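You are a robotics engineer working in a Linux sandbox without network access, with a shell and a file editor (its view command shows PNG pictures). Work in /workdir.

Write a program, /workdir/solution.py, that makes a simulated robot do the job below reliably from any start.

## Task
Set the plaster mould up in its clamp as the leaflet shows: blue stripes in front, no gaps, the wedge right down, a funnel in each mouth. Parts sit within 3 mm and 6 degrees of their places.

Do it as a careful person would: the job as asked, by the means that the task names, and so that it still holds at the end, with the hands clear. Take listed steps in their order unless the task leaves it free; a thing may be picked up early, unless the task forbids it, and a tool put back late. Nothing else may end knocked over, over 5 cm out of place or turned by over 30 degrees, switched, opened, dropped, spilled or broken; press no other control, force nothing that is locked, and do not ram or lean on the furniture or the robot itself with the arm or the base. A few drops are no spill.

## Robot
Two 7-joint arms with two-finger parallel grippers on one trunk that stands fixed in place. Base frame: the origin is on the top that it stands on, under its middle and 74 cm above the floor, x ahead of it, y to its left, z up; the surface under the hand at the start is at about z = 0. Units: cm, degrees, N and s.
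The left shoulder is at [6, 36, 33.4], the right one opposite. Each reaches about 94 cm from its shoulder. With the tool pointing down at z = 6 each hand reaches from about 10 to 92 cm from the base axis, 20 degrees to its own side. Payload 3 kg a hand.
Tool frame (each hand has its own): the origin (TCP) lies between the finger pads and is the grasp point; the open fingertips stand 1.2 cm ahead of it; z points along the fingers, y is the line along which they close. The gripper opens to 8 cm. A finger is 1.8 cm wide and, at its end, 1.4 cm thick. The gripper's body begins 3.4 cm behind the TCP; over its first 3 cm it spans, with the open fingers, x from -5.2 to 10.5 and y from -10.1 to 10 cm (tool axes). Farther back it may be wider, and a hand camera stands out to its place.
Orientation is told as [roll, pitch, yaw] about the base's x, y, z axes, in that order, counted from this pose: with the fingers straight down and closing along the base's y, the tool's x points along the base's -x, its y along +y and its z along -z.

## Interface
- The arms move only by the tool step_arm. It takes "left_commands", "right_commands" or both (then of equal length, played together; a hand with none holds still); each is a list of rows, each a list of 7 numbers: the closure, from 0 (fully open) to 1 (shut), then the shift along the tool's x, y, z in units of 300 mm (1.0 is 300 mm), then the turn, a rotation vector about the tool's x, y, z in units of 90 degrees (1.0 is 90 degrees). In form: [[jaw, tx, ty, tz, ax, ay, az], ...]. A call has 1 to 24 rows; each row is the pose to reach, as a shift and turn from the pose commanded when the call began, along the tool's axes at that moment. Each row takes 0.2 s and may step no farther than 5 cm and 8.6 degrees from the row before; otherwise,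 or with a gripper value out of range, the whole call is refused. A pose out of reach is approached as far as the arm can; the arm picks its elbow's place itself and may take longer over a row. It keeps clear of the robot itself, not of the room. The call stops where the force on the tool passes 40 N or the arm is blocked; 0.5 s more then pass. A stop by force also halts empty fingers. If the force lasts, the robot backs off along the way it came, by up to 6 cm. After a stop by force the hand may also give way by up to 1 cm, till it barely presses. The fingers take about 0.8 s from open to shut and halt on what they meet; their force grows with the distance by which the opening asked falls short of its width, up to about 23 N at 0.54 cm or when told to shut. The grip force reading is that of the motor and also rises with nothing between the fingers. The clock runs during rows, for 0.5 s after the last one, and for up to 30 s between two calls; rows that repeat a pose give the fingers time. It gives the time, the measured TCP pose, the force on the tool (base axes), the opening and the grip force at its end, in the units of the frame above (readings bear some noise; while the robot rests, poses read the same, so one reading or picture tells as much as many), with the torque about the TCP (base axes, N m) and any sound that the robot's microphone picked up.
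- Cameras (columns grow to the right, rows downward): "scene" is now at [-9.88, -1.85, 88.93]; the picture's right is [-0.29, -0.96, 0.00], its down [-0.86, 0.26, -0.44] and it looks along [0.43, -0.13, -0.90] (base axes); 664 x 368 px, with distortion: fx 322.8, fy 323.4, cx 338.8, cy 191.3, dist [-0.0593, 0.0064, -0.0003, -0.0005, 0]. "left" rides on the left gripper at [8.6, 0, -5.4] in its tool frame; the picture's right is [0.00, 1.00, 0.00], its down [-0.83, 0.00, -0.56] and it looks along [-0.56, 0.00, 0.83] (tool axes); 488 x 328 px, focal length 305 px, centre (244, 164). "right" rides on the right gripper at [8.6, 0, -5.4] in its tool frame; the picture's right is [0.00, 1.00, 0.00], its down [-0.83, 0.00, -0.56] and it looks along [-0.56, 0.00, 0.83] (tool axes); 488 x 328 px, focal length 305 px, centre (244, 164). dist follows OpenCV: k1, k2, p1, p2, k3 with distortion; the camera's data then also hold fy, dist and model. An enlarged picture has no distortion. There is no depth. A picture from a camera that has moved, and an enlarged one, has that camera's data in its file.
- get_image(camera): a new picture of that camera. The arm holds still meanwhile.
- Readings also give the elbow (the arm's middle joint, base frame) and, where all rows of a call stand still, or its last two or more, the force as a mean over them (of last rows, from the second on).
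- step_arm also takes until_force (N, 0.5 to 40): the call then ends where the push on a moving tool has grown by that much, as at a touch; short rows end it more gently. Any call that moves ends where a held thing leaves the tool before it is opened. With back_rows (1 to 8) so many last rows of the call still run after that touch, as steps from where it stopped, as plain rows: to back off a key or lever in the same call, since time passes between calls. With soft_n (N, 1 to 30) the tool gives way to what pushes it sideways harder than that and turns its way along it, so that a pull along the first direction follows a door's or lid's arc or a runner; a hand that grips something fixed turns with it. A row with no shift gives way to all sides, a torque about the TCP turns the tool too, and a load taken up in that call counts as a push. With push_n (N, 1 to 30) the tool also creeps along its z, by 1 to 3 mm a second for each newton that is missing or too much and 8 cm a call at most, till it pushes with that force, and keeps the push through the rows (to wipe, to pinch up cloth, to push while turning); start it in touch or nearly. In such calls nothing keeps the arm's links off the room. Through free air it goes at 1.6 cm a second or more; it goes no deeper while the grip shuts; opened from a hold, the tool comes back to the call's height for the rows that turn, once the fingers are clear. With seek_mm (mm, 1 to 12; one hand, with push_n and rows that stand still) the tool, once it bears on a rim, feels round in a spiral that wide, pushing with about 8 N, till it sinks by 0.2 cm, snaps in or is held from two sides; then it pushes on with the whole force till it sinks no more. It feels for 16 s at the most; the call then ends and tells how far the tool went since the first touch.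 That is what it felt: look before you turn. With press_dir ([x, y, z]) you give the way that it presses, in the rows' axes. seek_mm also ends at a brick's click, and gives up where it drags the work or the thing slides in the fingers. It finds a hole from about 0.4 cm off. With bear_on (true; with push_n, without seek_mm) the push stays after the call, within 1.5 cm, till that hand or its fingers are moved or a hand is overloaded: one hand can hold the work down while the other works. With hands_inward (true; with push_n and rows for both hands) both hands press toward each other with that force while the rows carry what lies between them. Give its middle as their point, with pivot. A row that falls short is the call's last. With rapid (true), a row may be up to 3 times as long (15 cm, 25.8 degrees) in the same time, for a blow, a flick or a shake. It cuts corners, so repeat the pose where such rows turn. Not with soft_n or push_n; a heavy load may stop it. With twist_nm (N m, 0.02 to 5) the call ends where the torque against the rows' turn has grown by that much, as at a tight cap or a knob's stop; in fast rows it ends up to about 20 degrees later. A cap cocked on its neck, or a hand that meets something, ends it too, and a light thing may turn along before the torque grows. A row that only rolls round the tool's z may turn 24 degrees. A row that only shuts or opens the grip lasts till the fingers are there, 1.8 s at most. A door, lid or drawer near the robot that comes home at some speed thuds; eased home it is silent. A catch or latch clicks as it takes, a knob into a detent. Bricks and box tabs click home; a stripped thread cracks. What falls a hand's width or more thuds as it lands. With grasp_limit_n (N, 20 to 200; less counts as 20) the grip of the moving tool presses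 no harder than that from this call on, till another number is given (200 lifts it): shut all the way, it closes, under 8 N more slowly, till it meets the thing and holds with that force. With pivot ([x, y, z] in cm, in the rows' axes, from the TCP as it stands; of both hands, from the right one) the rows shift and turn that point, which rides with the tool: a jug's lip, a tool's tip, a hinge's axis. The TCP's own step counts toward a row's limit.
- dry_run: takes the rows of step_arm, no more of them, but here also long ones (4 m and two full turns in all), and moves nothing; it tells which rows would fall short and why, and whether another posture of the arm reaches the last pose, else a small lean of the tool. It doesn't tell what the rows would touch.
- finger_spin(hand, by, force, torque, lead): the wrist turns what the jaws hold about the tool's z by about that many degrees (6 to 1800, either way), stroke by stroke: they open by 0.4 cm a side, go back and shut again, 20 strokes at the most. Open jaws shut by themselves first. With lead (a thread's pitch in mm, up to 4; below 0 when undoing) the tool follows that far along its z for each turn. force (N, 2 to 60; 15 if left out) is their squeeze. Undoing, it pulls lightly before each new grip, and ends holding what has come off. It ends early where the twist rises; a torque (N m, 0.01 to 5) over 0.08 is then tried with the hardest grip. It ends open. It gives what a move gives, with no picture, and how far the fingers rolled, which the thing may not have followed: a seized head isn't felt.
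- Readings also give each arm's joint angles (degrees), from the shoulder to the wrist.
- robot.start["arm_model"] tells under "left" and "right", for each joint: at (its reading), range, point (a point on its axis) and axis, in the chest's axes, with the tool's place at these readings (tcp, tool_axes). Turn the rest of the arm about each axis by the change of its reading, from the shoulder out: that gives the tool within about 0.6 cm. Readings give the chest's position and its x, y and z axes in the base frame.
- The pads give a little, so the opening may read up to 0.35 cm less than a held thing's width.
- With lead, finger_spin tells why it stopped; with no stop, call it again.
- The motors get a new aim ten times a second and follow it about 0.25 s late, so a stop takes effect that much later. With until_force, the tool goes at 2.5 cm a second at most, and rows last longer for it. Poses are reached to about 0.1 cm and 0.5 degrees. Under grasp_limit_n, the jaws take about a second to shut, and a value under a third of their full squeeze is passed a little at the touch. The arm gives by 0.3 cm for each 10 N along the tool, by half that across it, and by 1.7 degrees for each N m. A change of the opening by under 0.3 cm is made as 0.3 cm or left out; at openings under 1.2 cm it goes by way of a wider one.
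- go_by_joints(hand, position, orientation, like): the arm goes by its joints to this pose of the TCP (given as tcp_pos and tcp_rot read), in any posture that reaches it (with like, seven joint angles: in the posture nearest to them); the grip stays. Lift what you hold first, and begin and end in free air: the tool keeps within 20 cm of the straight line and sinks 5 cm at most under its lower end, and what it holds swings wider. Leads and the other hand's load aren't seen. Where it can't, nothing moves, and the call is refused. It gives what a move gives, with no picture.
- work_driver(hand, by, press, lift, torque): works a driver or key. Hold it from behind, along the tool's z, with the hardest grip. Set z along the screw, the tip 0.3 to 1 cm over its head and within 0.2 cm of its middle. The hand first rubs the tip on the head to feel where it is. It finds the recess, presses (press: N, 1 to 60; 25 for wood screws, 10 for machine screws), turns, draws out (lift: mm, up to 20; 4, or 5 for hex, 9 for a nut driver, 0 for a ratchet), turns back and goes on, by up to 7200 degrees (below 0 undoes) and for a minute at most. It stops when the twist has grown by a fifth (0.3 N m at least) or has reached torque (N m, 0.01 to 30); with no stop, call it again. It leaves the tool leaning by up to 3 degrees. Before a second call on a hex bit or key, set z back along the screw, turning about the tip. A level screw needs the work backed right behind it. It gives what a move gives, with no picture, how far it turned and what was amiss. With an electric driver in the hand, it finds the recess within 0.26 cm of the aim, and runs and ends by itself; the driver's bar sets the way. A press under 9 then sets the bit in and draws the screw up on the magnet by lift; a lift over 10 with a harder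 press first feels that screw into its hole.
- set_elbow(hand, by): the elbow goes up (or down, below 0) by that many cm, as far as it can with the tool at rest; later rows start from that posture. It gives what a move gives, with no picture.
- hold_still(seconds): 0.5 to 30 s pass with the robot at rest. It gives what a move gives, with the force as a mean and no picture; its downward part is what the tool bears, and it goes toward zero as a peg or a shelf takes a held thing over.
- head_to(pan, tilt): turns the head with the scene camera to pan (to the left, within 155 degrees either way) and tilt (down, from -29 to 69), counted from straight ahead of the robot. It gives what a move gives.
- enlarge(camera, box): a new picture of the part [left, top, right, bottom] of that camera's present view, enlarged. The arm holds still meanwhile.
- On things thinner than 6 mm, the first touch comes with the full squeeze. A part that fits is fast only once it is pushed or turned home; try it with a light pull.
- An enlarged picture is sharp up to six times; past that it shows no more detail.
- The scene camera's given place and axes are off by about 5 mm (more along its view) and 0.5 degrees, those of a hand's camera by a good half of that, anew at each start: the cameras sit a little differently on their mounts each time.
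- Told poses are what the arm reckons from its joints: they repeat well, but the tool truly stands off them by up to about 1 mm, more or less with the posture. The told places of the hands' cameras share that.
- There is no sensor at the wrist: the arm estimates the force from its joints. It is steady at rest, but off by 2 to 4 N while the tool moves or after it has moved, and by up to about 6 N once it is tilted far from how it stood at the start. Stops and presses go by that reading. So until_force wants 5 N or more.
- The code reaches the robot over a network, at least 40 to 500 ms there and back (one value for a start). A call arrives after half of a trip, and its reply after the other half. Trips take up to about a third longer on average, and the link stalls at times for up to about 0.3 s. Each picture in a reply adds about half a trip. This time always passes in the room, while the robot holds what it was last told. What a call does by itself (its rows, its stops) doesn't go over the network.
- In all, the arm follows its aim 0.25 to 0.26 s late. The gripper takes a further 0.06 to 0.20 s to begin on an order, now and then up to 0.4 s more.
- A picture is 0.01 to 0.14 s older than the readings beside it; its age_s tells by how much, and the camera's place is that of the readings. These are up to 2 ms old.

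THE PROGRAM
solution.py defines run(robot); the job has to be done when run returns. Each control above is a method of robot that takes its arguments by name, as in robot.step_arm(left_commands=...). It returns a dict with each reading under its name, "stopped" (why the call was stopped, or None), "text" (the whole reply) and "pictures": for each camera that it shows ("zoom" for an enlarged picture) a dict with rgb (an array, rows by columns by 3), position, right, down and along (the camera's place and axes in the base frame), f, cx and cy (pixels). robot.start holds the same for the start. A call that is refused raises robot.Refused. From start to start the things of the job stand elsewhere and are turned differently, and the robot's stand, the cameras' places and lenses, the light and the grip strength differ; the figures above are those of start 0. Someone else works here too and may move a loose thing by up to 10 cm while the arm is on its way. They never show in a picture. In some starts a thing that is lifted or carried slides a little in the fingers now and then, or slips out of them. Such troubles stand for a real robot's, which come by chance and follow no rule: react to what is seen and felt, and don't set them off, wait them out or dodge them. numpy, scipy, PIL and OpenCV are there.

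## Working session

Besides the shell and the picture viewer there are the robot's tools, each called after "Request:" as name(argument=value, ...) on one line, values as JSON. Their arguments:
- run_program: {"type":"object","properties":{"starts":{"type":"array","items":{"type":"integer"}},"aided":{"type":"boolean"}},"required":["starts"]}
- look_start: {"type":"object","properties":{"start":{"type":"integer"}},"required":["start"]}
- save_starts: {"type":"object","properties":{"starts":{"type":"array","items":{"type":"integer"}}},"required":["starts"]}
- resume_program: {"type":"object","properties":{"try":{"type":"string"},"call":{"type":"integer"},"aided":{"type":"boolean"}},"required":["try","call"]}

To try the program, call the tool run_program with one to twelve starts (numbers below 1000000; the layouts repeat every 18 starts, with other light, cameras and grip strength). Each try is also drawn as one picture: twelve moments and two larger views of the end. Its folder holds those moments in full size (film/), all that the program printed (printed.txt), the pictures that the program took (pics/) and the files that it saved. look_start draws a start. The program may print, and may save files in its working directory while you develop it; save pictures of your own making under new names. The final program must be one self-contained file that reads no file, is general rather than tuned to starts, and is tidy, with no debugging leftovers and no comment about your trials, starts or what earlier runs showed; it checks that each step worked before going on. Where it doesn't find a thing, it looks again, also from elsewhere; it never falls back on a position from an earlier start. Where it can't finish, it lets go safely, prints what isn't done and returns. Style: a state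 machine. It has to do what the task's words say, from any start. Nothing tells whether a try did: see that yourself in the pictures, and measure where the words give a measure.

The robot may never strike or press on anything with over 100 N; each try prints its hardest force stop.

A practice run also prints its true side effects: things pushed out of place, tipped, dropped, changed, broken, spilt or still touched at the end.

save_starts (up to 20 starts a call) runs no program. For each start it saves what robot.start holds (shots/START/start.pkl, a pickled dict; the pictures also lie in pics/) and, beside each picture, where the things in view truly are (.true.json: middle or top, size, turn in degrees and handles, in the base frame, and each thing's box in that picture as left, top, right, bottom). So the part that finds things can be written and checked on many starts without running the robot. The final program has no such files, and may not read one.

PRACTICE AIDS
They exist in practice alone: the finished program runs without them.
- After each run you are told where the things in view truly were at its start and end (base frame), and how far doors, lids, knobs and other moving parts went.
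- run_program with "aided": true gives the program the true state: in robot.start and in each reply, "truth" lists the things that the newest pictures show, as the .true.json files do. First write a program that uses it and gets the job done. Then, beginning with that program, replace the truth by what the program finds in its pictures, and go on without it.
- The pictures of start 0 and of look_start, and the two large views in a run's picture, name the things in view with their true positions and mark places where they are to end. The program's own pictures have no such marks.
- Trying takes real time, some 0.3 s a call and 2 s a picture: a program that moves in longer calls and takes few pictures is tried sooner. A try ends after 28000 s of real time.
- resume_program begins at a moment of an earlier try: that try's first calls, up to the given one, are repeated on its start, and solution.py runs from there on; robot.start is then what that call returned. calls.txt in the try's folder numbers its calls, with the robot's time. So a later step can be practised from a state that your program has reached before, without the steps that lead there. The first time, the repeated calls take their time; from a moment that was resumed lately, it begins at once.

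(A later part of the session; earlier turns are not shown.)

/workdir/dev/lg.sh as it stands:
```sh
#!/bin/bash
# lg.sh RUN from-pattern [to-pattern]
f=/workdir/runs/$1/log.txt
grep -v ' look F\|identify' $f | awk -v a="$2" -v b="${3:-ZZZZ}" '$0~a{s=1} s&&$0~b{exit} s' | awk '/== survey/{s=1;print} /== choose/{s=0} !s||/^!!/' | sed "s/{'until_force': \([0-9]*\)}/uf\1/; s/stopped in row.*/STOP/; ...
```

Request:
run_program(starts=[7,12,16,21,28,31,4,2], aided=true)

```text
start 7: the program ran to its end; ended at 1061 s after 611 calls; force stops 0; side effects: none; picture: runs/022_start7/film.png
truly, at the start (base frame, cm): keyed mould end middle [36.8, 12.5, 3.9], turned -173.0 degrees; middle mould piece middle [24.5, -3.4, 3.9], turned 9.0 degrees; middle mould piece middle [48.4, 4.0, 3.9], turned 44.0 degrees; middle mould piece middle [20.2, -38.8, 3.9], turned -8.0 degrees; socketed mould end middle [28.5, 24.8, 3.9], turned -97.0 degrees; pressure block middle [50.1, -26.0, 3.5], turned -106.0 degrees; red wedge middle [30.9, -35.0, 5.7], turned -87.0 degrees; slip funnel middle [29.6, 9.4, 2.0], turned -25.0 degrees; slip funnel middle [30.3, -20.8, 2.9], turned -87.0 degrees; slip funnel middle [30.5, -25.4, 2.9], turned -87.0 degrees; slip funnel middle [30.7, -30.0, 2.9], turned -87.0 degrees; leaflet middle [64.8, -7.2, 13.3], turned -90.0 degrees; funnel stand middle [30.5, -25.4, 1.1], turned -87.0 degrees
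truly, at the end (base frame, cm): keyed mould end middle [39.4, -1.0, 5.1], turned -90.0 degrees; middle mould piece middle [39.4, -4.6, 5.1], turned -90.0 degrees; middle mould piece middle [39.4, -8.9, 5.1], turned -90.0 degrees; middle mould piece middle [39.4, -13.1, 5.1], turned -90.0 degrees; socketed mould end middle [39.5, -16.5, 5.1], turned -90.0 degrees; pressure block middle [39.4, -19.0, 4.7], turned -90.0 degrees; red wedge middle [39.6, -21.5, 6.4], turned -90.0 degrees; slip funnel middle [39.4, -2.3, 9.7], turned -29.0 degrees; slip funnel middle [39.5, -15.1, 9.7], turned -45.0 degrees; slip funnel middle [39.4, -6.6, 9.7], turned -87.0 degrees; slip funnel middle [39.4, -10.9, 9.7], turned -14.0 degrees
calls 611 done 11 troubles 3 moves 14 real 1110s 338MB |2:middle mould piece slid in jaws.x1 |3:there is no free way for right arm.x1 |3:middle mould piece is not where it was seen.x1

start 12: the program ran to its end; ended at 1029 s after 561 calls; force stops 0; side effects: none; picture: runs/022_start12/film.png
truly, at the start (base frame, cm): keyed mould end middle [33.8, 38.1, 3.9], turned 164.0 degrees; middle mould piece middle [48.7, -5.1, 3.9], turned -160.0 degrees; middle mould piece middle [29.5, 19.9, 3.9], turned -62.0 degrees; middle mould piece middle [33.7, -32.7, 3.9], turned -74.0 degrees; socketed mould end middle [13.5, 4.7, 3.9], turned 122.0 degrees; pressure block middle [46.6, -21.1, 3.5], turned -48.0 degrees; red wedge middle [24.6, -21.6, 0.8], turned -138.0 degrees; slip funnel middle [27.5, 7.5, 2.9], turned -90.0 degrees; slip funnel middle [27.5, 2.9, 2.9], turned -90.0 degrees; slip funnel middle [27.5, -1.7, 2.9], turned -90.0 degrees; slip funnel middle [27.5, -6.3, 2.9], turned -90.0 degrees; leaflet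 middle [64.1, -1.5, 13.3], turned -91.0 degrees; large fountain dish middle [34.5, 54.5, 1.3], turned -90.0 degrees; funnel stand middle [27.5, -1.7, 1.1], turned -90.0 degrees; middle fountain dish middle [48.5, 59.5, 1.3], turned -90.0 degrees
truly, at the end (base frame, cm): keyed mould end middle [39.5, 8.9, 5.1], turned -90.0 degrees; middle mould piece middle [39.5, 1.1, 5.1], turned -90.0 degrees; middle mould piece middle [39.5, -3.1, 5.1], turned -90.0 degrees; middle mould piece middle [39.5, 5.3, 5.1], turned -90.0 degrees; socketed mould end middle [39.5, -6.5, 5.1], turned -90.0 degrees; pressure block middle [39.4, -9.0, 4.7], turned -90.0 degrees; red wedge middle [39.6, -11.5, 6.4], turned -90.0 degrees; slip funnel middle [39.5, 3.5, 9.7], turned -143.0 degrees; slip funnel middle [39.5, -0.8, 9.7], turned -61.0 degrees; slip funnel middle [39.6, -5.0, 9.7], turned 30.0 degrees; slip funnel middle [39.5, 7.6, 9.7], turned -173.0 degrees
calls 561 done 11 troubles 0 moves 14 real 1110s 342MB

start 16: the program ran to its end; ended at 1308 s after 798 calls; force stops 0; side effects: none; picture: runs/022_start16/film.png
truly, at the start (base frame, cm): keyed mould end middle [48.9, 21.2, 3.9], turned 131.0 degrees; middle mould piece middle [28.3, -40.7, 3.9], turned -132.0 degrees; middle mould piece middle [24.9, 15.3, 3.9], turned 175.0 degrees; middle mould piece middle [48.4, -27.7, 3.9], turned 56.0 degrees; socketed mould end middle [49.5, 10.9, 3.9], turned -20.0 degrees; pressure block middle [18.0, -13.1, 3.5], turned 30.0 degrees; red wedge middle [21.1, -24.3, 0.8], turned 176.0 degrees; slip funnel middle [23.6, 8.8, 1.4], turned 60.0 degrees; slip funnel middle [26.4, -1.8, 2.9], turned -84.0 degrees; slip funnel middle [26.9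, -6.4, 2.9], turned -84.0 degrees; slip funnel middle [27.4, -11.0, 2.9], turned -84.0 degrees; leaflet middle [64.2, -8.8, 13.3], turned -90.0 degrees; middle fountain dish middle [48.5, 54.5, 1.3], turned -90.0 degrees; large fountain dish middle [34.5, 49.5, 1.3], turned -90.0 degrees
truly, at the end (base frame, cm): keyed mould end middle [39.4, 3.9, 5.1], turned -90.0 degrees; middle mould piece middle [39.5, -8.1, 5.1], turned -90.0 degrees; middle mould piece middle [39.5, 0.3, 5.1], turned -90.0 degrees; middle mould piece middle [39.5, -3.9, 5.1], turned -90.0 degrees; socketed mould end middle [39.6, -11.5, 5.1], turned -90.0 degrees; pressure block middle [39.6, -14.0, 4.7], turned -90.0 degrees; red wedge middle [39.6, -16.5, 6.4], turned -90.0 degrees; slip funnel middle [39.6, -10.1, 9.7], turned 90.0 degrees; slip funnel middle [39.4, -5.8, 9.7], turned 30.0 degrees; slip funnel middle [39.4, -1.5, 9.7], turned 33.0 degrees; slip funnel middle [39.4, 2.7, 9.7], turned -82.0 degrees
LOOP
calls 798 done 10 troubles 5 moves 14 real 1313s 477MB |10:wedge no longer sits in its place.x1 |10:no wedge is to be seen.x5

start 21: the program ran to its end; ended at 676 s after 419 calls; force stops 0; side effects: none; picture: runs/022_start21/film.png
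truly, at the start (base frame, cm): keyed mould end middle [24.3, 22.0, 3.9], turned -33.0 degrees; middle mould piece middle [32.5, -29.0, 3.9], turned 159.0 degrees; middle mould piece middle [44.4, 24.0, 3.9], turned 49.0 degrees; middle mould piece middle [45.5, -43.9, 3.9], turned -77.0 degrees; socketed mould end middle [40.9, 9.7, 3.9], turned 60.0 degrees; pressure block middle [49.6, -6.4, 3.5], turned -5.0 degrees; red wedge middle [27.5, -21.4, 5.7], turned -90.0 degrees; slip funnel middle [23.6, 5.6, 2.0], turned 39.0 degrees; slip funnel middle [27.5, -7.1, 2.9], turned -90.0 degrees; slip funnel middle [27.5, -11.7, 2.9], turned -90.0 degrees; slip funnel middle [27.5, -16.3, 2.9], turned -90.0 degrees; leaflet middle [62.9, -6.8, 13.3], turned -88.0 degrees; middle fountain dish middle [48.5, 49.5, 1.3], turned -90.0 degrees; large fountain dish middle [34.5, 44.5, 1.3], turned -90.0 degrees; funnel stand middle [27.5, -11.8, 1.1], turned -90.0 degrees
truly, at the end (base frame, cm): keyed mould end middle [39.5, -1.1, 5.1], turned -90.0 degrees; middle mould piece middle [39.5, -4.7, 5.1], turned -90.0 degrees; middle mould piece middle [39.5, -13.1, 5.1], turned -90.0 degrees; middle mould piece middle [39.5, -8.9, 5.1], turned -90.0 degrees; socketed mould end middle [37.8, 8.2, 1.8], turned 140.0 degrees; pressure block middle [49.0, -12.6, 3.5], turned 16.0 degrees; red wedge middle [27.5, -21.4, 5.7], turned -90.0 degrees; slip funnel middle [23.6, 5.6, 2.0], turned 39.0 degrees; slip funnel middle [27.5, -7.1, 2.9], turned -90.0 degrees; slip funnel middle [27.5, -11.7, 2.9], turned -90.0 degrees; slip funnel middle [27.5, -16.3, 2.9], turned -90.0 degrees; funnel stand middle [27.5, -11.8, 1.1], turned -90.0 degrees
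LOOP
calls 419 done 4 troubles 5 moves 7 real 743s 329MB |1:middle mould piece slipped from jaws.x1 |4:there is no way to take socketed mould end.x5

start 28: the program ran to its end; ended at 837 s after 496 calls; force stops 0; side effects: none; picture: runs/022_start28/film.png
truly, at the start (base frame, cm): keyed mould end middle [20.6, 21.5, 3.9], turned 164.0 degrees; middle mould piece middle [36.1, -27.9, 3.9], turned 103.0 degrees; middle mould piece middle [29.6, 20.4, 3.9], turned -140.0 degrees; middle mould piece middle [46.8, -25.2, 3.9], turned 160.0 degrees; socketed mould end middle [38.2, 21.1, 3.9], turned -163.0 degrees; pressure block middle [23.9, -27.8, 3.5], turned -109.0 degrees; red wedge middle [26.1, -15.6, 5.7], turned -76.0 degrees; slip funnel middle [21.4, 2.7, 2.9], turned -76.0 degrees; slip funnel middle [22.6, -1.8, 2.9], turned -76.0 degrees; slip funnel middle [23.7, -6.3, 2.9], turned -76.0 degrees; slip funnel middle [24.8, -10.7, 2.9], turned -76.0 degrees; leaflet middle [63.2, -2.5, 13.3], turned -92.0 degrees; middle fountain dish middle [48.5, 54.5, 1.3], turned -90.0 degrees; large fountain dish middle [34.5, 49.5, 1.3], turned -90.0 degrees
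truly, at the end (base frame, cm): keyed mould end middle [39.5, 3.9, 5.1], turned -90.0 degrees; middle mould piece middle [39.5, -8.1, 5.1], turned -90.0 degrees; middle mould piece middle [39.5, -3.9, 5.1], turned -90.0 degrees; middle mould piece middle [39.5, 0.3, 5.1], turned -90.0 degrees; socketed mould end middle [39.5, -11.5, 5.1], turned -90.0 degrees; pressure block middle [39.4, -14.0, 4.7], turned -90.0 degrees; red wedge middle [39.4, -16.5, 6.4], turned -90.0 degrees; slip funnel middle [39.6, -5.9, 9.7], turned 49.0 degrees; slip funnel middle [39.5, -1.6, 9.7], turned -88.0 degrees; slip funnel middle [39.5, 2.6, 9.7], turned -37.0 degrees; slip funnel middle [39.5, -10.1, 9.7], turned -155.0 degrees
calls 496 done 11 troubles 0 moves 12 real 885s 329MB

start 31: the program ran to its end; ended at 1341 s after 781 calls; force stops 0; side effects: none; picture: runs/022_start31/film.png
truly, at the start (base frame, cm): keyed mould end middle [47.5, -0.2, 3.9], turned -97.0 degrees; middle mould piece middle [16.3, -8.4, 3.9], turned 58.0 degrees; middle mould piece middle [36.1, 17.4, 3.9], turned 158.0 degrees; middle mould piece middle [57.2, -42.2, 3.9], turned -141.0 degrees; socketed mould end middle [47.7, 13.3, 3.9], turned 170.0 degrees; pressure block middle [44.7, -29.6, 3.5], turned -151.0 degrees; red wedge middle [33.1, -27.5, 0.8], turned -164.0 degrees; slip funnel middle [27.5, 8.1, 2.0], turned 106.0 degrees; slip funnel middle [29.0, -8.2, 2.9], turned -83.0 degrees; slip funnel middle [29.6, -12.7, 2.9], turned -83.0 degrees; slip funnel middle [30.2, -17.3, 2.9], turned -83.0 degrees; leaflet middle [62.1, -1.8, 13.3], turned -90.0 degrees; funnel stand middle [29.6, -12.8, 1.1], turned -83.0 degrees
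truly, at the end (base frame, cm): keyed mould end middle [39.5, 3.9, 5.1], turned -90.0 degrees; middle mould piece middle [39.5, -8.1, 5.1], turned -90.0 degrees; middle mould piece middle [39.4, 0.3, 5.1], turned -90.0 degrees; middle mould piece middle [39.5, -3.9, 5.1], turned -90.0 degrees; socketed mould end middle [39.5, -11.5, 5.1], turned -90.0 degrees; pressure block middle [39.4, -14.0, 4.7], turned -90.0 degrees; red wedge middle [39.5, -16.5, 6.4], turned -90.0 degrees; slip funnel middle [39.4, 2.6, 9.7], turned 148.0 degrees; slip funnel middle [39.5, -5.7, 9.7], turned -131.0 degrees; slip funnel middle [39.4, -10.0, 9.7], turned -19.0 degrees; slip funnel middle [39.5, -1.6, 9.7], turned -69.0 degrees
LOOP
calls 781 done 10 troubles 5 moves 14 real 1287s 348MB |10:wedge no longer sits in its place.x1 |10:no wedge is to be seen.x5

start 4: the program ran to its end; ended at 1568 s after 819 calls; force stops 0; side effects: none; picture: runs/022_start4/film.png
truly, at the start (base frame, cm): keyed mould end middle [45.1, -41.5, 3.9], turned 177.0 degrees; middle mould piece middle [20.3, -74.4, 3.9], turned 15.0 degrees; middle mould piece middle [12.6, -15.5, 3.9], turned 25.0 degrees; middle mould piece middle [10.9, -52.0, 3.9], turned 116.0 degrees; socketed mould end middle [50.1, -31.9, 3.9], turned -169.0 degrees; pressure block middle [40.9, -81.6, 3.5], turned -131.0 degrees; red wedge middle [38.5, -71.3, 0.8], turned -126.0 degrees; slip funnel middle [22.9, -29.7, 2.9], turned -76.0 degrees; slip funnel middle [24.1, -34.2, 2.9], turned -76.0 degrees; slip funnel middle [25.2, -38.6, 2.9], turned -76.0 degrees; slip funnel middle [26.4, -43.1, 2.9], turned -76.0 degrees; middle fountain dish middle [48.5, 14.5, 1.3], turned -90.0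 degrees; large fountain dish middle [34.5, 9.5, 1.3], turned -90.0 degrees; leaflet middle [64.9, 32.0, 13.3], turned -90.0 degrees; bud spout middle [26.5, 18.0, 1.9], turned 90.0 degrees; blue underglaze pot middle [17.5, -107.8, 2.3], turned -100.0 degrees
truly, at the end (base frame, cm): keyed mould end middle [39.6, -36.0, 5.1], turned -90.0 degrees; middle mould piece middle [39.5, -39.6, 5.1], turned -90.0 degrees; middle mould piece middle [39.5, -43.9, 5.1], turned -90.0 degrees; middle mould piece middle [39.5, -48.1, 5.1], turned -90.0 degrees; socketed mould end middle [39.5, -51.5, 5.1], turned -90.0 degrees; pressure block middle [39.5, -54.0, 4.7], turned -90.0 degrees; red wedge middle [39.6, -56.5, 6.4], turned -90.0 degrees; slip funnel middle [39.5, -37.3, 9.7], turned 60.0 degrees; slip funnel middle [24.1, -34.2, 2.9], turned -76.0 degrees; slip funnel middle [39.6, -41.6, 9.7], turned -115.0 degrees
LOOP
calls 819 done 9 troubles 10 moves 16 real 1746s 835MB |7:funnel has been moved.x1 |8:hand met something on its way to funnel.x1 |9:there is no free way for right arm.x4 |9:there is no way to take funnel.x5

start 2: the program ran to its end; ended at 923 s after 507 calls; force stops 0; side effects: none; picture: runs/022_start2/film.png
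truly, at the start (base frame, cm): keyed mould end middle [24.8, 24.3, 3.9], turned -155.0 degrees; middle mould piece middle [17.5, -21.7, 3.9], turned 170.0 degrees; middle mould piece middle [27.3, 33.1, 3.9], turned 73.0 degrees; middle mould piece middle [44.4, -31.9, 3.9], turned -137.0 degrees; socketed mould end middle [46.1, 20.3, 3.9], turned -1.0 degrees; pressure block middle [45.4, -1.7, 3.5], turned -11.0 degrees; red wedge middle [30.6, -8.5, 5.7], turned -69.0 degrees; slip funnel middle [23.9, 9.2, 2.9], turned -69.0 degrees; slip funnel middle [25.5, 4.9, 2.9], turned -69.0 degrees; slip funnel middle [27.1, 0.6, 2.9], turned -69.0 degrees; slip funnel middle [28.8, -3.7, 2.9], turned -69.0 degrees; leaflet middle [61.0, 6.6, 13.3], turned -87.0 degrees; middle fountain dish middle [48.5, 64.5, 1.3], turned -90.0 degrees; large fountain dish middle [34.5, 59.5, 1.3], turned -90.0 degrees
truly, at the end (base frame, cm): keyed mould end middle [39.5, 13.9, 5.1], turned -90.0 degrees; middle mould piece middle [39.5, 1.9, 5.1], turned -90.0 degrees; middle mould piece middle [39.6, 6.1, 5.1], turned -90.0 degrees; middle mould piece middle [39.5, 10.3, 5.1], turned -90.0 degrees; socketed mould end middle [39.5, -1.5, 5.1], turned -90.0 degrees; pressure block middle [39.4, -4.0, 4.7], turned -90.0 degrees; red wedge middle [39.4, -6.5, 6.4], turned -90.0 degrees; slip funnel middle [39.6, 8.4, 9.7], turned 166.0 degrees; slip funnel middle [39.5, 12.6, 9.7], turned 26.0 degrees; slip funnel middle [39.6, 4.2, 9.7], turned -118.0 degrees; slip funnel middle [39.5, -0.1, 9.7], turned -11.0 degrees
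calls 507 done 11 troubles 0 moves 12 real 953s 362MB
```

```bash
cd /workdir; dev/lg.sh 022_start16 "== inspect" "== recover"; echo; dev/lg.sh 022_start31 "== inspect" "== recover"; echo ----; grep -n '^!!\|^== \(survey\|recover\)' runs/022_start21/log.txt
```

```text
== inspect #577
 #578 t1027 go_b r 0.0 p[28.94,-0.33,21.28] r[0.0,-15.6,-25.4] F[0.9,1.0,0.5] w4.72 q[41,-11,20,150,-19,40,101] 
 #581 t1029 go_b r 2.0 p[28.16,-2.26,21.27] r[0.0,-16.0,-15.2] F[-0.2,2.4,0.6] w4.72 q[46,-15,14,156,-20,36,92] 
 in_place pressu[19.75 0.19 1.19][ 1.1 -0.9 0.9] 0.28 True ERR[-0.04 -0.09 0.07] dyaw0.7 pressu tilt0
 agreement pressure block 1.00
 in_place wedge[21.1 0.58 1.11][ 2. -1.7 -1.3] 0.80 False ERR[ 0.21 -0.26 0.03] dyaw-1.4 red we tilt0
 in_place funnel[ 2.86 -0.29 7.66][-3.9 1.6 4.8] 0.33 True ERR[-0.07 -0. 0.03] dyaw-3.3 slip f tilt0
 agreement funnel 0.90
 in_place funnel[ 7.16 -0.19 7.6 ][-4.2 0. -3.4] 0.21 True ERR[ 0.04 -0.07 -0.03] dyaw-126.6 slip f tilt0
 agreement funnel 0.89
 in_place funnel[11.49 -0.22 7.56][-5.7 0.4 1.7] 0.27 True ERR[ 0.04 -0.09 -0.07] dyaw-118.4 slip f tilt0
 agreement funnel 0.87
 in_place funnel[15.87 0.32 7.38][-0.6 0.2 2.7] 0.56 True ERR[ 0.2 -0.17 -0.24] dyaw-177.4 slip f tilt0
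 agreement funnel 0.89
!! Trouble: the wedge no longer sits in its place.

== inspect #557
 #558 t1041 go_b l 0.0 p[53.12,16.94,41.88] r[0.9,-1.1,-57.1] F[-0.4,0.8,0.4] w4.73 q[27,-10,-4,118,-1,71,-34] 
 #559 t1043 go_b l 1.0 p[41.0,42.08,58.93] r[1.7,-4.6,-10.2] F[0.8,-0.6,3.7] w4.73 q[-9,-35,0,115,0,95,-20] 
 #560 t1045 go_b r 0.0 p[46.89,-19.23,40.19] r[-8.9,-9.6,-11.1] F[0.6,-0.6,-0.1] w4.68 q[15,-23,10,133,-10,68,40] 
 #561 t1048 go_b r 2.0 p[28.77,-0.22,21.13] r[-0.1,-15.8,-24.5] F[0.6,0.3,0.1] w4.68 q[40,-11,22,151,-19,40,100] 
 #564 t1050 go_b r 2.0 p[28.16,-2.14,21.22] r[0.1,-15.8,-14.7] F[0.2,0.8,0.5] w4.68 q[47,-15,14,156,-20,36,91] 
 in_place pressu[19.79 0.17 1.04][ 0.4 -0.6 1. ] 0.35 True ERR[ 0.17 -0.1 -0.09] dyaw1.3 pressu tilt0
 agreement pressure block 0.99
 in_place wedge[21.19 0.66 1.08][ 2.1 -1.9 -1.2] 0.92 False ERR[ 0.38 -0.28 -0.01] dyaw-1.0 red we tilt0
 in_place funnel[2.97 0.14 7.65][1.9 0. 1.8] 0.15 True ERR[0.02 0.09 0.02] dyaw124.0 slip f tilt0
 agreement funnel 0.93
 in_place funnel[7.23 0.32 7.41][-0.4 0.2 0.3] 0.46 True ERR[ 0.2 0.03 -0.22] dyaw-20.5 slip f tilt0
 agreement funnel 0.82
 in_place funnel[11.46 0.27 7.66][ 2.5 -1.1 -1.2] 0.28 True ERR[ 0.08 -0.06 0.03] dyaw40.1 slip f tilt0
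 agreement funnel 0.83
 in_place funnel[15.74 0.18 7.7 ][ 2.9 -1.7 0.2] 0.23 True ERR[ 0.08 -0.03 0.07] dyaw-70.5 slip f tilt0
 agreement funnel 0.86
!! Trouble: the wedge no longer sits in its place.
----
2:== survey #0
136:!! Trouble: the middle mould piece slipped from the jaws.
137:== recover #109
140:== survey #112
410:!! Trouble: there is no way to take the socketed mould end.
411:== recover #306
415:== survey #310
436:!! Trouble: there is no way to take the socketed mould end.
437:== recover #335
440:== survey #338
461:!! Trouble: there is no way to take the socketed mould end.
462:== recover #363
465:== survey #366
486:!! Trouble: there is no way to take the socketed mould end.
487:== recover #391
490:== survey #394
511:!! Trouble: there is no way to take the socketed mould end.
```

View /workdir/runs/022_start21/film.png

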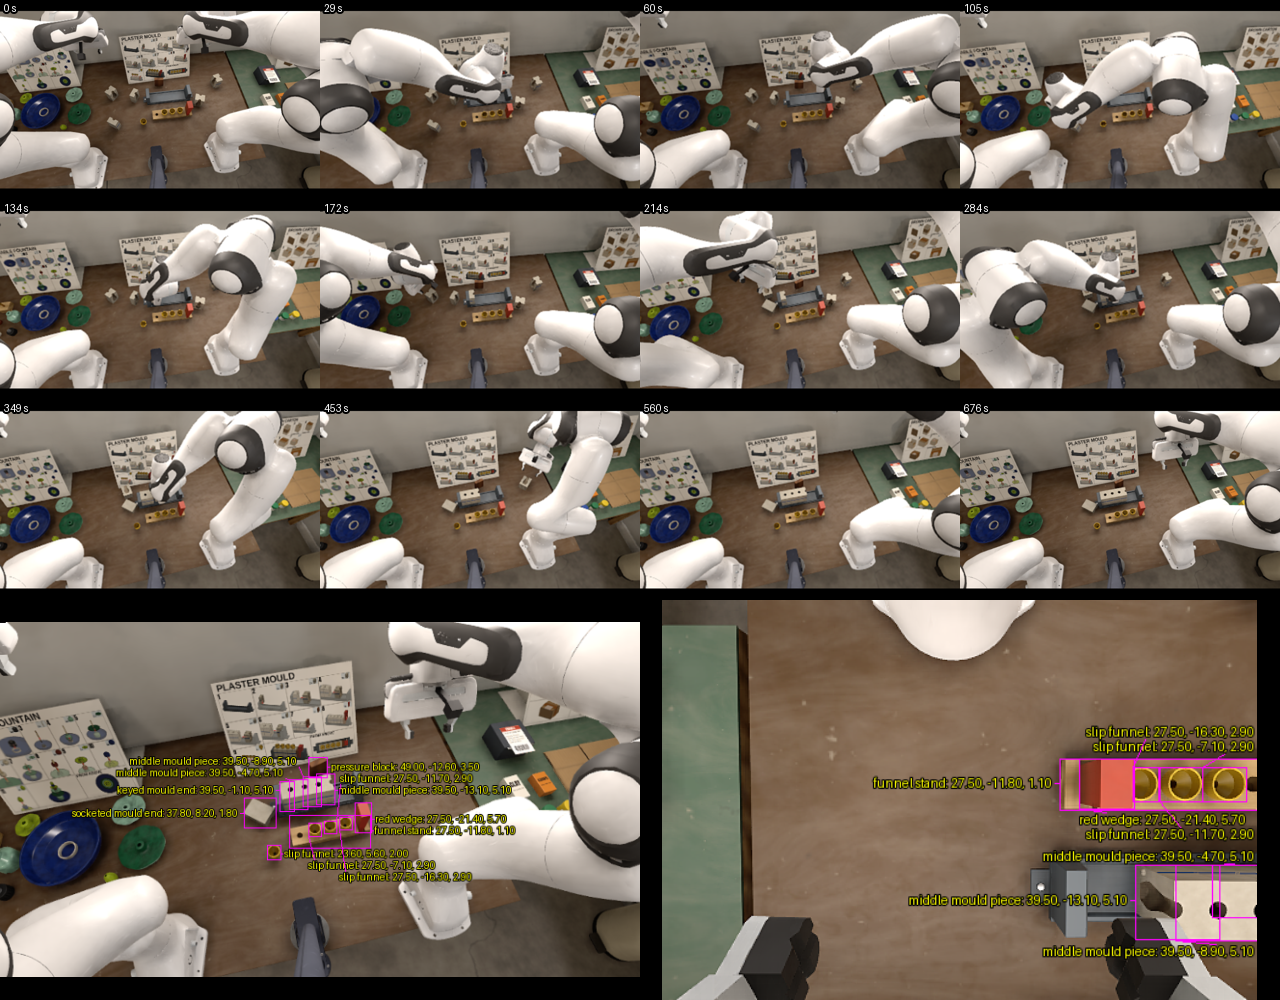

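```bash
cd /workdir && sed -n '112,165p' runs/022_start21/log.txt | grep -v ' look F\|identify' | cut -c1-170; grep -n "socket" runs/022_start21/log.txt | cut -c1-200 | head -20
```

```text
    agreement middle mould piece 0.88
    in_place middle[-23.17   4.82   0.07][  0.2   0.5 139.2] 33.87 False  ERR[-0.06 -0.01  0.04] dyaw0.2 middle tilt0
   middle[-23.17   4.82   0.07][  0.2   0.5 139.2]  ERR[-0.06 -0.01  0.04] dyaw0.2 middle tilt0
== choose #92
  0s step1 left middle[-23.17   4.82   0.07][  0.2   0.5 139.2] final=True cost1.2 grasp[0.  0.  5.7] z[-0.09  0.   -1.  ] x[-1.    0.    0.09]
== approach #92
  #93 t168 go_b l 9.0  p[44.26, 23.91, 14.7] r[0.0, 5.7, 49.2] F[1.0, 0.4, 2.0] w8.0  q[7, -3, 10, 154, 11, 32, 56] 
  #94 t170 step l [0 0 0]  p[44.26, 23.91, 14.7] r[0.0, 5.7, 49.1] F[1.0, 0.4, 2.1] w7.6   
  #95 t170 step l [ 0.02 -0.02 -0.04] {'until_force': 8} p[44.26, 23.91, 14.8] r[0.3, 5.3, 49.7] F[1.4, 0.3, 1.3] w7.6   
  #98 t176 step l [-0.76 -0.1   9.02] {'until_force': 8} p[44.28, 23.78, 5.78] r[0.3, 5.5, 49.1] F[0.5, 0.3, 1.0] w7.6   
  #101 t179 step l [-0.02 -0.03  0.05] {'until_force': 8} p[44.25, 23.76, 5.64] r[0.3, 5.5, 49.1] F[0.7, 0.0, 1.3] w7.6   
   middle[-23.05   4.86   0.07][  0.2   0.5 139.2]  ERR[-0.01 -0.13  0.04] dyaw0.2 middle tilt0
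== grip #101
  #102 t180 step l [0 0 0]  p[44.25, 23.78, 5.65] r[0.0, 5.8, 49.2] F[1.1, -1.5, 1.1] w5.59   
  #103 t182 step l [ 0.25  0.   -2.49] {'until_force': 15} p[44.23, 23.78, 8.15] r[0.0, 5.8, 49.2] F[0.3, 1.3, -1.6] w5.59   
== carry #103
   hold d [ 0.04 -0.04 -0.17] [-0. -0. -0.]  ERR[-0.08 -0.17  0.17] dyaw0.2 middle tilt0
  #106 t188 step l [ 4.33 -4.66 -0.2 ]  p[44.95, 17.44, 8.88] r[-1.6, 4.5, -1.2] F[1.5, 1.3, 1.0] w5.58   
  #107 t192 step l [  0.89 -16.76  -8.74]  p[44.57, 0.9, 18.38] r[-1.1, 2.8, -48.1] F[0.6, -0.2, 0.7] w0.0 stopped in row 15 (left hand): the held thing left the tool; th
   hold d [0. 0. 0.] [0. 0. 0.] 
!! Trouble: the middle mould piece slipped from the jaws.
== recover #109
  #111 t197 step l [0 0 0]  p[44.57, 0.86, 18.47] r[-1.1, 2.8, -48.1] F[1.1, 0.7, 0.5] w8.0   
  #112 t199 step r [0 0 0]  p[40.76, -43.68, 58.92] r[-1.6, -4.8, 7.7] F[0.0, -1.1, -0.4] w8.0   
== survey #112
  #113 t201 go_b l 0.0  p[40.33, 26.81, 59.02] r[1.6, -5.0, -35.0] F[1.2, 1.5, 0.6] w8.0  q[15, -35, 0, 115, 0, 95, -20] 
  #114 t203 go_b r 0.0  p[40.39, -26.74, 58.94] r[-1.9, -4.7, 35.3] F[0.0, -0.4, -0.5] w8.0  q[15, -35, 0, 115, 0, 95, -20] 
  #127 t210 go_b r 0.0  p[40.75, -43.67, 58.93] r[-1.6, -4.6, 7.6] F[-0.7, 1.3, 0.9] w8.0  q[-12, -35, 0, 115, 0, 95, -20] 
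  #128 t213 go_b l 2.0  p[31.49, 10.99, 34.9] r[0.1, 32.3, -44.8] F[1.3, -1.1, 0.8] w8.0  q[39, -13, 5, 128, 0, 97, -1] 
  #131 t217 go_b l 1.0  p[41.05, 42.18, 58.91] r[1.6, -4.8, -10.0] F[0.8, 1.0, 1.0] w8.0  q[-9, -35, 0, 115, 0, 95, -20] 
  #132 t220 go_b r 2.0  p[31.44, -8.92, 34.8] r[0.1, 32.1, 45.2] F[-0.3, -0.6, -0.9] w8.0  q[29, -11, 17, 126, 3, 97, -1] 
  #135 t223 go_b r 0.0  p[32.35, -35.05, 34.83] r[-0.1, 32.2, -0.3] F[0.4, -0.4, -0.2] w8.0  q[3, -30, -2, 144, 0, 98, 2] 
   leafle[ 6.64 15.37 -0.61][-0.1  0.4  2.3]
   funnel[ 12.38 -11.95   0.07][  -0.2    0.  -179.6]
   middle[29.72 -6.72  0.03][   0.    -0.  -111.2]
   funnel[  7.75 -11.98   0.93][ -0.    0.  110.2]
   middle[44.41  6.03  0.03][   0.     0.  -167.2]
   funnel[ 12.36 -12.12   0.93][-0.   0.  82.1]
   wedge[ 20.6  -11.92   0.53][-0.  -0.  -0.1]
   funnel[ 16.97 -12.01   0.93][ -0.    0.  101.4]
   pressu[13.22  9.57 -0.02][ -0.    0.  105.9]
   middle[-7.66  5.55  2.13][151.8 -90.  126.3]
   funnel[ -4.92 -16.2    0.93][-0.   0.  95.2]
   keyed [28.86 27.01  0.03][  0.   0. 168.]
== choose #137
  0s step1 left middle[29.72 -6.72  0.03][   0.    -0.  -111.2] final=True cost2.1 grasp[1.  0.  5.7] z[-0.09  0.   -1.  ] x[-1.    0.    0.09]
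== examine #137
410:!! Trouble: there is no way to take the socketed mould end.
436:!! Trouble: there is no way to take the socketed mould end.
461:!! Trouble: there is no way to take the socketed mould end.
486:!! Trouble: there is no way to take the socketed mould end.
511:!! Trouble: there is no way to take the socketed mould end.
```

```bash
cd /workdir && cat dev/scene.py dev/show2.py dev/show.py dev/p1.py dev/l1.py; ls dev
```

```text
from p1 import *
from show import load
def scene(run,n,ndone):
    V=load(run); n=min(V,key=lambda k:abs(k-n)); th=V[n].things; rig=FR(); B=Bench(rig); B.clamp=th[0]; B.surveyed=True; B.done=STEPS[:ndone]
    B.props=[t for t in th if t.kind in(LEAFLET,STAND)]; B.loose=[t for t in th[1+ndone:] if t.kind not in(LEAFLET,STAND)]
    for h in rig.hands: h.make_way_for(B.clamp.centre)
    return rig,B,V
"""show2.py cols RUN:n1,n2 RUN:n ... [raw]"""
from show import *
ims=[]; raw=sys.argv[-1]=='raw'
for a in sys.argv[2:len(sys.argv)-raw]:
    run,ns=a.split(':'); V=load(run+'/' if False else run)
    for n in eval(ns+','):
        n=min(V,key=lambda k:abs(k-n)); v=V[n]; im=draw(v,[] if raw else v.things); cv2.putText(im,f'{run[4:]} {n} {v.state}',(5,18),0,.6,(0,255,255),1); ims.append(im)
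sheet(ims,int(sys.argv[1]))
"""show.py RUN n1,n2,.. [cols] [raw]"""
from data import *
KK={k.name:k for k in(KEYED_END,MIDDLE_PIECE,SOCKETED_END,BLOCK,WEDGE,FUNNEL,CLAMP,STAND,LEAFLET)}
def load(run):
    d=sorted(glob.glob(f'/workdir/runs/{run}*'))[0]; out={}
    for r in pickle.load(open(d+'/views.pkl','rb')):
        v=View.__new__(View); v.eye=Eye(r['mount'],r['table'],True); v.robot_balls=r['balls']; v.told=r['told']; v.focal=r['focal']; v.middle=r['middle']; v.size=r['size']
        v.image=cv2.imdecode(r['jpg'],1)[:,:,::-1].astype(np.float32).copy(); v.things=[Thing(KK[n],p) for n,p in r['things']]; v.state=r['state']; v.truth=r['truth']; v.n=r['n']; out[r['n']]=v
    return out
if __name__=='__main__':
    V=load(sys.argv[1]); ims=[]
    for n in eval(sys.argv[2]+','):
        v=V[n]; im=draw(v,[] if len(sys.argv)>4 else v.things); cv2.putText(im,f'{n} {v.state}',(5,18),0,.6,(0,255,255),1); ims.append(im)
    sheet(ims,int(sys.argv[3]) if len(sys.argv)>3 else min(3,len(ims)))
from data import *
from d4 import SC,KK
class FH:
    def __init__(s,rig,side): s.rig,s.side,s.chain,s.angles,s.shunned,s.aside=rig,side,CH[side],ASIDE,[],ASIDE
    make_way_for=Hand.make_way_for; balks_at=Hand.balks_at; refused=[]
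    def shuns(s,p): return False
    @property
    def pose(s): return s.chain.tool_pose(s.angles)
    @property
    def other(s): return next(h for h in s.rig.hands if h is not s)
class FR:
    def __init__(s): s.hands=[FH(s,h) for h in HANDS]
def bench(k):
    th=[Thing(KK[n],p) for n,p in SC[k][0]]; rig=FR(); B=Bench(rig); B.clamp=th[0]; B.surveyed=True
    for h in rig.hands: h.make_way_for(B.clamp.centre)
    B.props=[t for t in th if t.kind in(LEAFLET,STAND)]
    B.loose=[x for x in map(truth_thing,SC[k][1]) if x and x.kind not in(LEAFLET,STAND)]+[t for t in th if t.kind is FUNNEL and t.pose[2,2]<.9]
    return rig,B
def lean(T): return np.degrees(np.arccos(-T[2,2].clip(-1,1)))
def one(k):
    rig,B=bench(k); line=f'{k:2d} '; t0=time.time()
    for st in STEPS:
        for n in range(4):
            c=[t for t in B.loose if t.kind is st.kind]; ly=[t for t in c if t.pose[2,2]<.9]
            res=B.plan(rig.hands,ly or c,st)
            if not res: line+=f'{st.kind.name[:2]}--NONE{c[0].centre.round().astype(int)} '; t=c[0]; break
            t=res.thing; h=res.hand
            if distance(res.goal,B.placed(st).pose)<7.1 and t.kind is st.kind:
                if res.cost>5 or n: line+=f'{st.kind.name[:2]}{h.side[0].upper()}{res.cost:.1f}/{lean(t.pose@res.grasp):.0f} '
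                break
            line+=f'[{t.kind.name[:2]}{h.side[0].upper()}{res.cost:.1f}/{lean(t.pose@res.grasp):.0f} {t.centre[:2].round().astype(int)}->{res.goal[:2,3].round().astype(int)}]'; t.pose=res.goal
        B.loose.remove(t if t.kind is st.kind else c[0]); B.done.append(st)
    return line+f'{time.time()-t0:.0f}s'
if __name__=='__main__':
    from multiprocessing import Pool
    with Pool(2) as p:
        for r in p.imap(one,eval(sys.argv[1]) if len(sys.argv)>1 else sorted(SC)): print(r,flush=True)
from p1 import *
def one(k):
    rig,B=bench(k); line=f'{k:2d} '; tt=0
    for st in STEPS:
        for n in range(4):
            c=[t for t in B.loose if t.kind is st.kind]; ly=[t for t in c if t.pose[2,2]<.9]
            m=B.plan(rig.hands,ly or c,st)
            if not m: line+=f'{st.kind.name[:2]}--NONE '; t=c[0]; break
            t=m.thing; h=m.hand
            if m.width:
                P=B.planner(h,but=t); h.angles=P.follow(m.above_thing,raised(t.pose@m.grasp,2.5)); ij=inverse(m.grasp)
                boxes=Boxes.joined([hand_boxes(m.width),t.kind.boxes.at(ij),t.kind.boxes.at(shifted(ij,SLIDE*EZ))])
                goal=shifted(m.goal@m.grasp,(st.lead+st.slant*HOVER)*m.final*B.clamp.pose[:3,0]); t0=time.time()
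                w=P.low_way(m,goal,boxes); tt=max(tt,time.time()-t0); h.angles=h.aside
                if w is None: line+=f'{t.kind.name[:2]}{h.side[0].upper()}{m.cost:.0f}:HIGH '
                else:
                    z=apply(w@ij,t.kind.shape.corners)[...,2].min(1); line+=f'{t.kind.name[:2]}{h.side[0].upper()}{m.cost:.0f}:{z.mean():.0f}/{z.max():.0f}/{len(w)} '
            if m.final: break
            t.pose=m.goal; line+='>'
        B.loose.remove(t if t.kind is st.kind else c[0]); B.done.append(st)
    return line+f'{tt:.1f}s'
if __name__=='__main__':
    from multiprocessing import Pool
    with Pool(2) as p:
        for r in p.imap(one,eval(sys.argv[1]) if len(sys.argv)>1 else sorted(SC)): print(r,flush=True)
build.py
c1.py
c2.py
c3.py
cal.py
crop.py
d1.py
d2.py
d3.py
d4.py
data.py
debug.py
e1.py
e2.py
e3.py
e4.py
e4b.py
e4c.py
ed.py
f1.py
f2.py
fitdims.py
g1.py
h1.py
h2.py
h3.py
h4.py
h5.py
i1.py
k.py
l1.py
lg.sh
m1.py
m2.py
p1.py
p2.py
r1.py
r2.py
scene.py
scenes.pkl
sheet.py
show.py
show2.py
t1.py
t2.py
t3.py
t4.py
t5.py
top.py
tri.py
xlib.py
```

```bash
cd /workdir && grep -n '^!!\|step[0-9]' runs/022_start4/log.txt | cut -c1-190 | sed -n '14,60p'
```

```text
406:  0s step6 right wedge[32.68  1.89  1.47][  0.   82.9 -35.5] final=True cost11.1 grasp[ 0.28  0.   10.1 ] z[ 0.5   0.   -0.87] x[-0.87  0.   -0.5 ]
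419:  0s step6 right wedge[32.67  1.95  1.5 ][  0.9  82.7 -34.6] final=True cost10.8 grasp[ 0.28  0.   10.1 ] z[ 0.5   0.   -0.87] x[-0.87  0.   -0.5 ]
482:  25s step7 left funnel[ -5.05 -16.47   0.9 ][-0.  -0.  47.2] final=True cost7.9 grasp[0.  0.  3.7] z[ 0.13 -0.48 -0.87] x[-0.22  0.84 -0.5 ]
484:  15s step7 left funnel[ -5.05 -16.47   0.9 ][-0.  -0.  47.2] final=True cost8.5 grasp[0.  0.  3.7] z[ 0.11 -0.41 -0.91] x[-0.23  0.88 -0.42]
497:  13s step7 left funnel[ -4.6  -16.37   0.89][ 0.4 -1.9 53.7] final=True cost10.1 grasp[0.  0.  4.2] z[ 0.18 -0.68 -0.71] x[-0.18  0.68 -0.71]
506:!! Trouble: the funnel has been moved.
529:  12s step7 left funnel[ -4.78 -16.37   0.89][ 0.4 -1.9 53.7] final=True cost9.7 grasp[0.  0.  3.7] z[ 0.18 -0.68 -0.71] x[ 0.18 -0.68  0.71]
544:  9s step7 left funnel[ -4.63 -16.37   0.89][ 0.6 -1.7 59.1] final=True cost10.2 grasp[0.  0.  4.2] z[-0.57  0.   -0.82] x[ 0.82  0.   -0.57]
585:  34s step8 right funnel[  4.77 -14.04   0.65][ -0.  -0. 109.] final=True cost13.3 grasp[0.  0.  4.2] z[-0.25  0.43 -0.87] x[-0.43  0.75  0.5 ]
600:  49s step8 right funnel[  9.06 -12.98   0.65][ -0.   0. 132.] final=True cost14.1 grasp[0.  0.  3.7] z[ 0.04 -0.17 -0.98] x[ 0.25 -0.95  0.17]
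613:  51s step8 right funnel[  9.01 -13.06   0.69][  1.3   0.5 131.7] final=True cost12.6 grasp[0.  0.  3.7] z[ 0.04 -0.17 -0.98] x[-0.25  0.95 -0.17]
621:!! Trouble: the hand met something on its way to the funnel.
643:  46s step8 right funnel[  9.07 -13.05   0.69][  1.3   0.5 131.7] final=True cost12.6 grasp[0.  0.  3.7] z[ 0.04 -0.17 -0.98] x[ 0.25 -0.95  0.17]
656:  36s step8 right funnel[  9.   -13.01   0.73][  1.5  -0.3 144.7] final=True cost13.3 grasp[0.  0.  3.7] z[ 0.    0.34 -0.94] x[0.   0.94 0.34]
712:  38s step9 right funnel[ -0.12 -15.33   0.7 ][ -0.   -0.  104.6] final=True cost14.5 grasp[0.  0.  4.2] z[-0.45  0.45 -0.77] x[-0.54  0.54  0.64]
725:  35s step9 right funnel[  4.29 -14.27   0.71][-1.1 -0.3 85.9] final=True cost16.3 grasp[0.  0.  4.2] z[-0.35  0.35 -0.87] x[ 0.61 -0.61 -0.5 ]
746:!! Trouble: there is no free way for the right arm.
767:  34s step9 right funnel[ -0.18 -15.35   0.68][-0.3 -1.4 68.8] final=True cost13.4 grasp[0.  0.  4.2] z[-0.55  0.15 -0.82] x[-0.79  0.21  0.57]
787:!! Trouble: there is no free way for the right arm.
807:  31s step9 right funnel[  4.29 -14.27   0.71][-1.1 -0.3 85.9] final=True cost13.5 grasp[0.  0.  4.2] z[-0.35  0.35 -0.87] x[-0.61  0.61  0.5 ]
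825:!! Trouble: there is no free way for the right arm.
847:  29s step9 right funnel[ -0.18 -15.35   0.68][-0.3 -1.4 68.8] final=False cost13.8 grasp[0.  0.  4.2] z[-0.62  0.17 -0.77] x[ 0.74 -0.2  -0.64]
866:!! Trouble: there is no free way for the right arm.
888:!! Trouble: there is no way to take the funnel.
907:!! Trouble: there is no way to take the funnel.
926:!! Trouble: there is no way to take the funnel.
945:!! Trouble: there is no way to take the funnel.
964:!! Trouble: there is no way to take the funnel.
```

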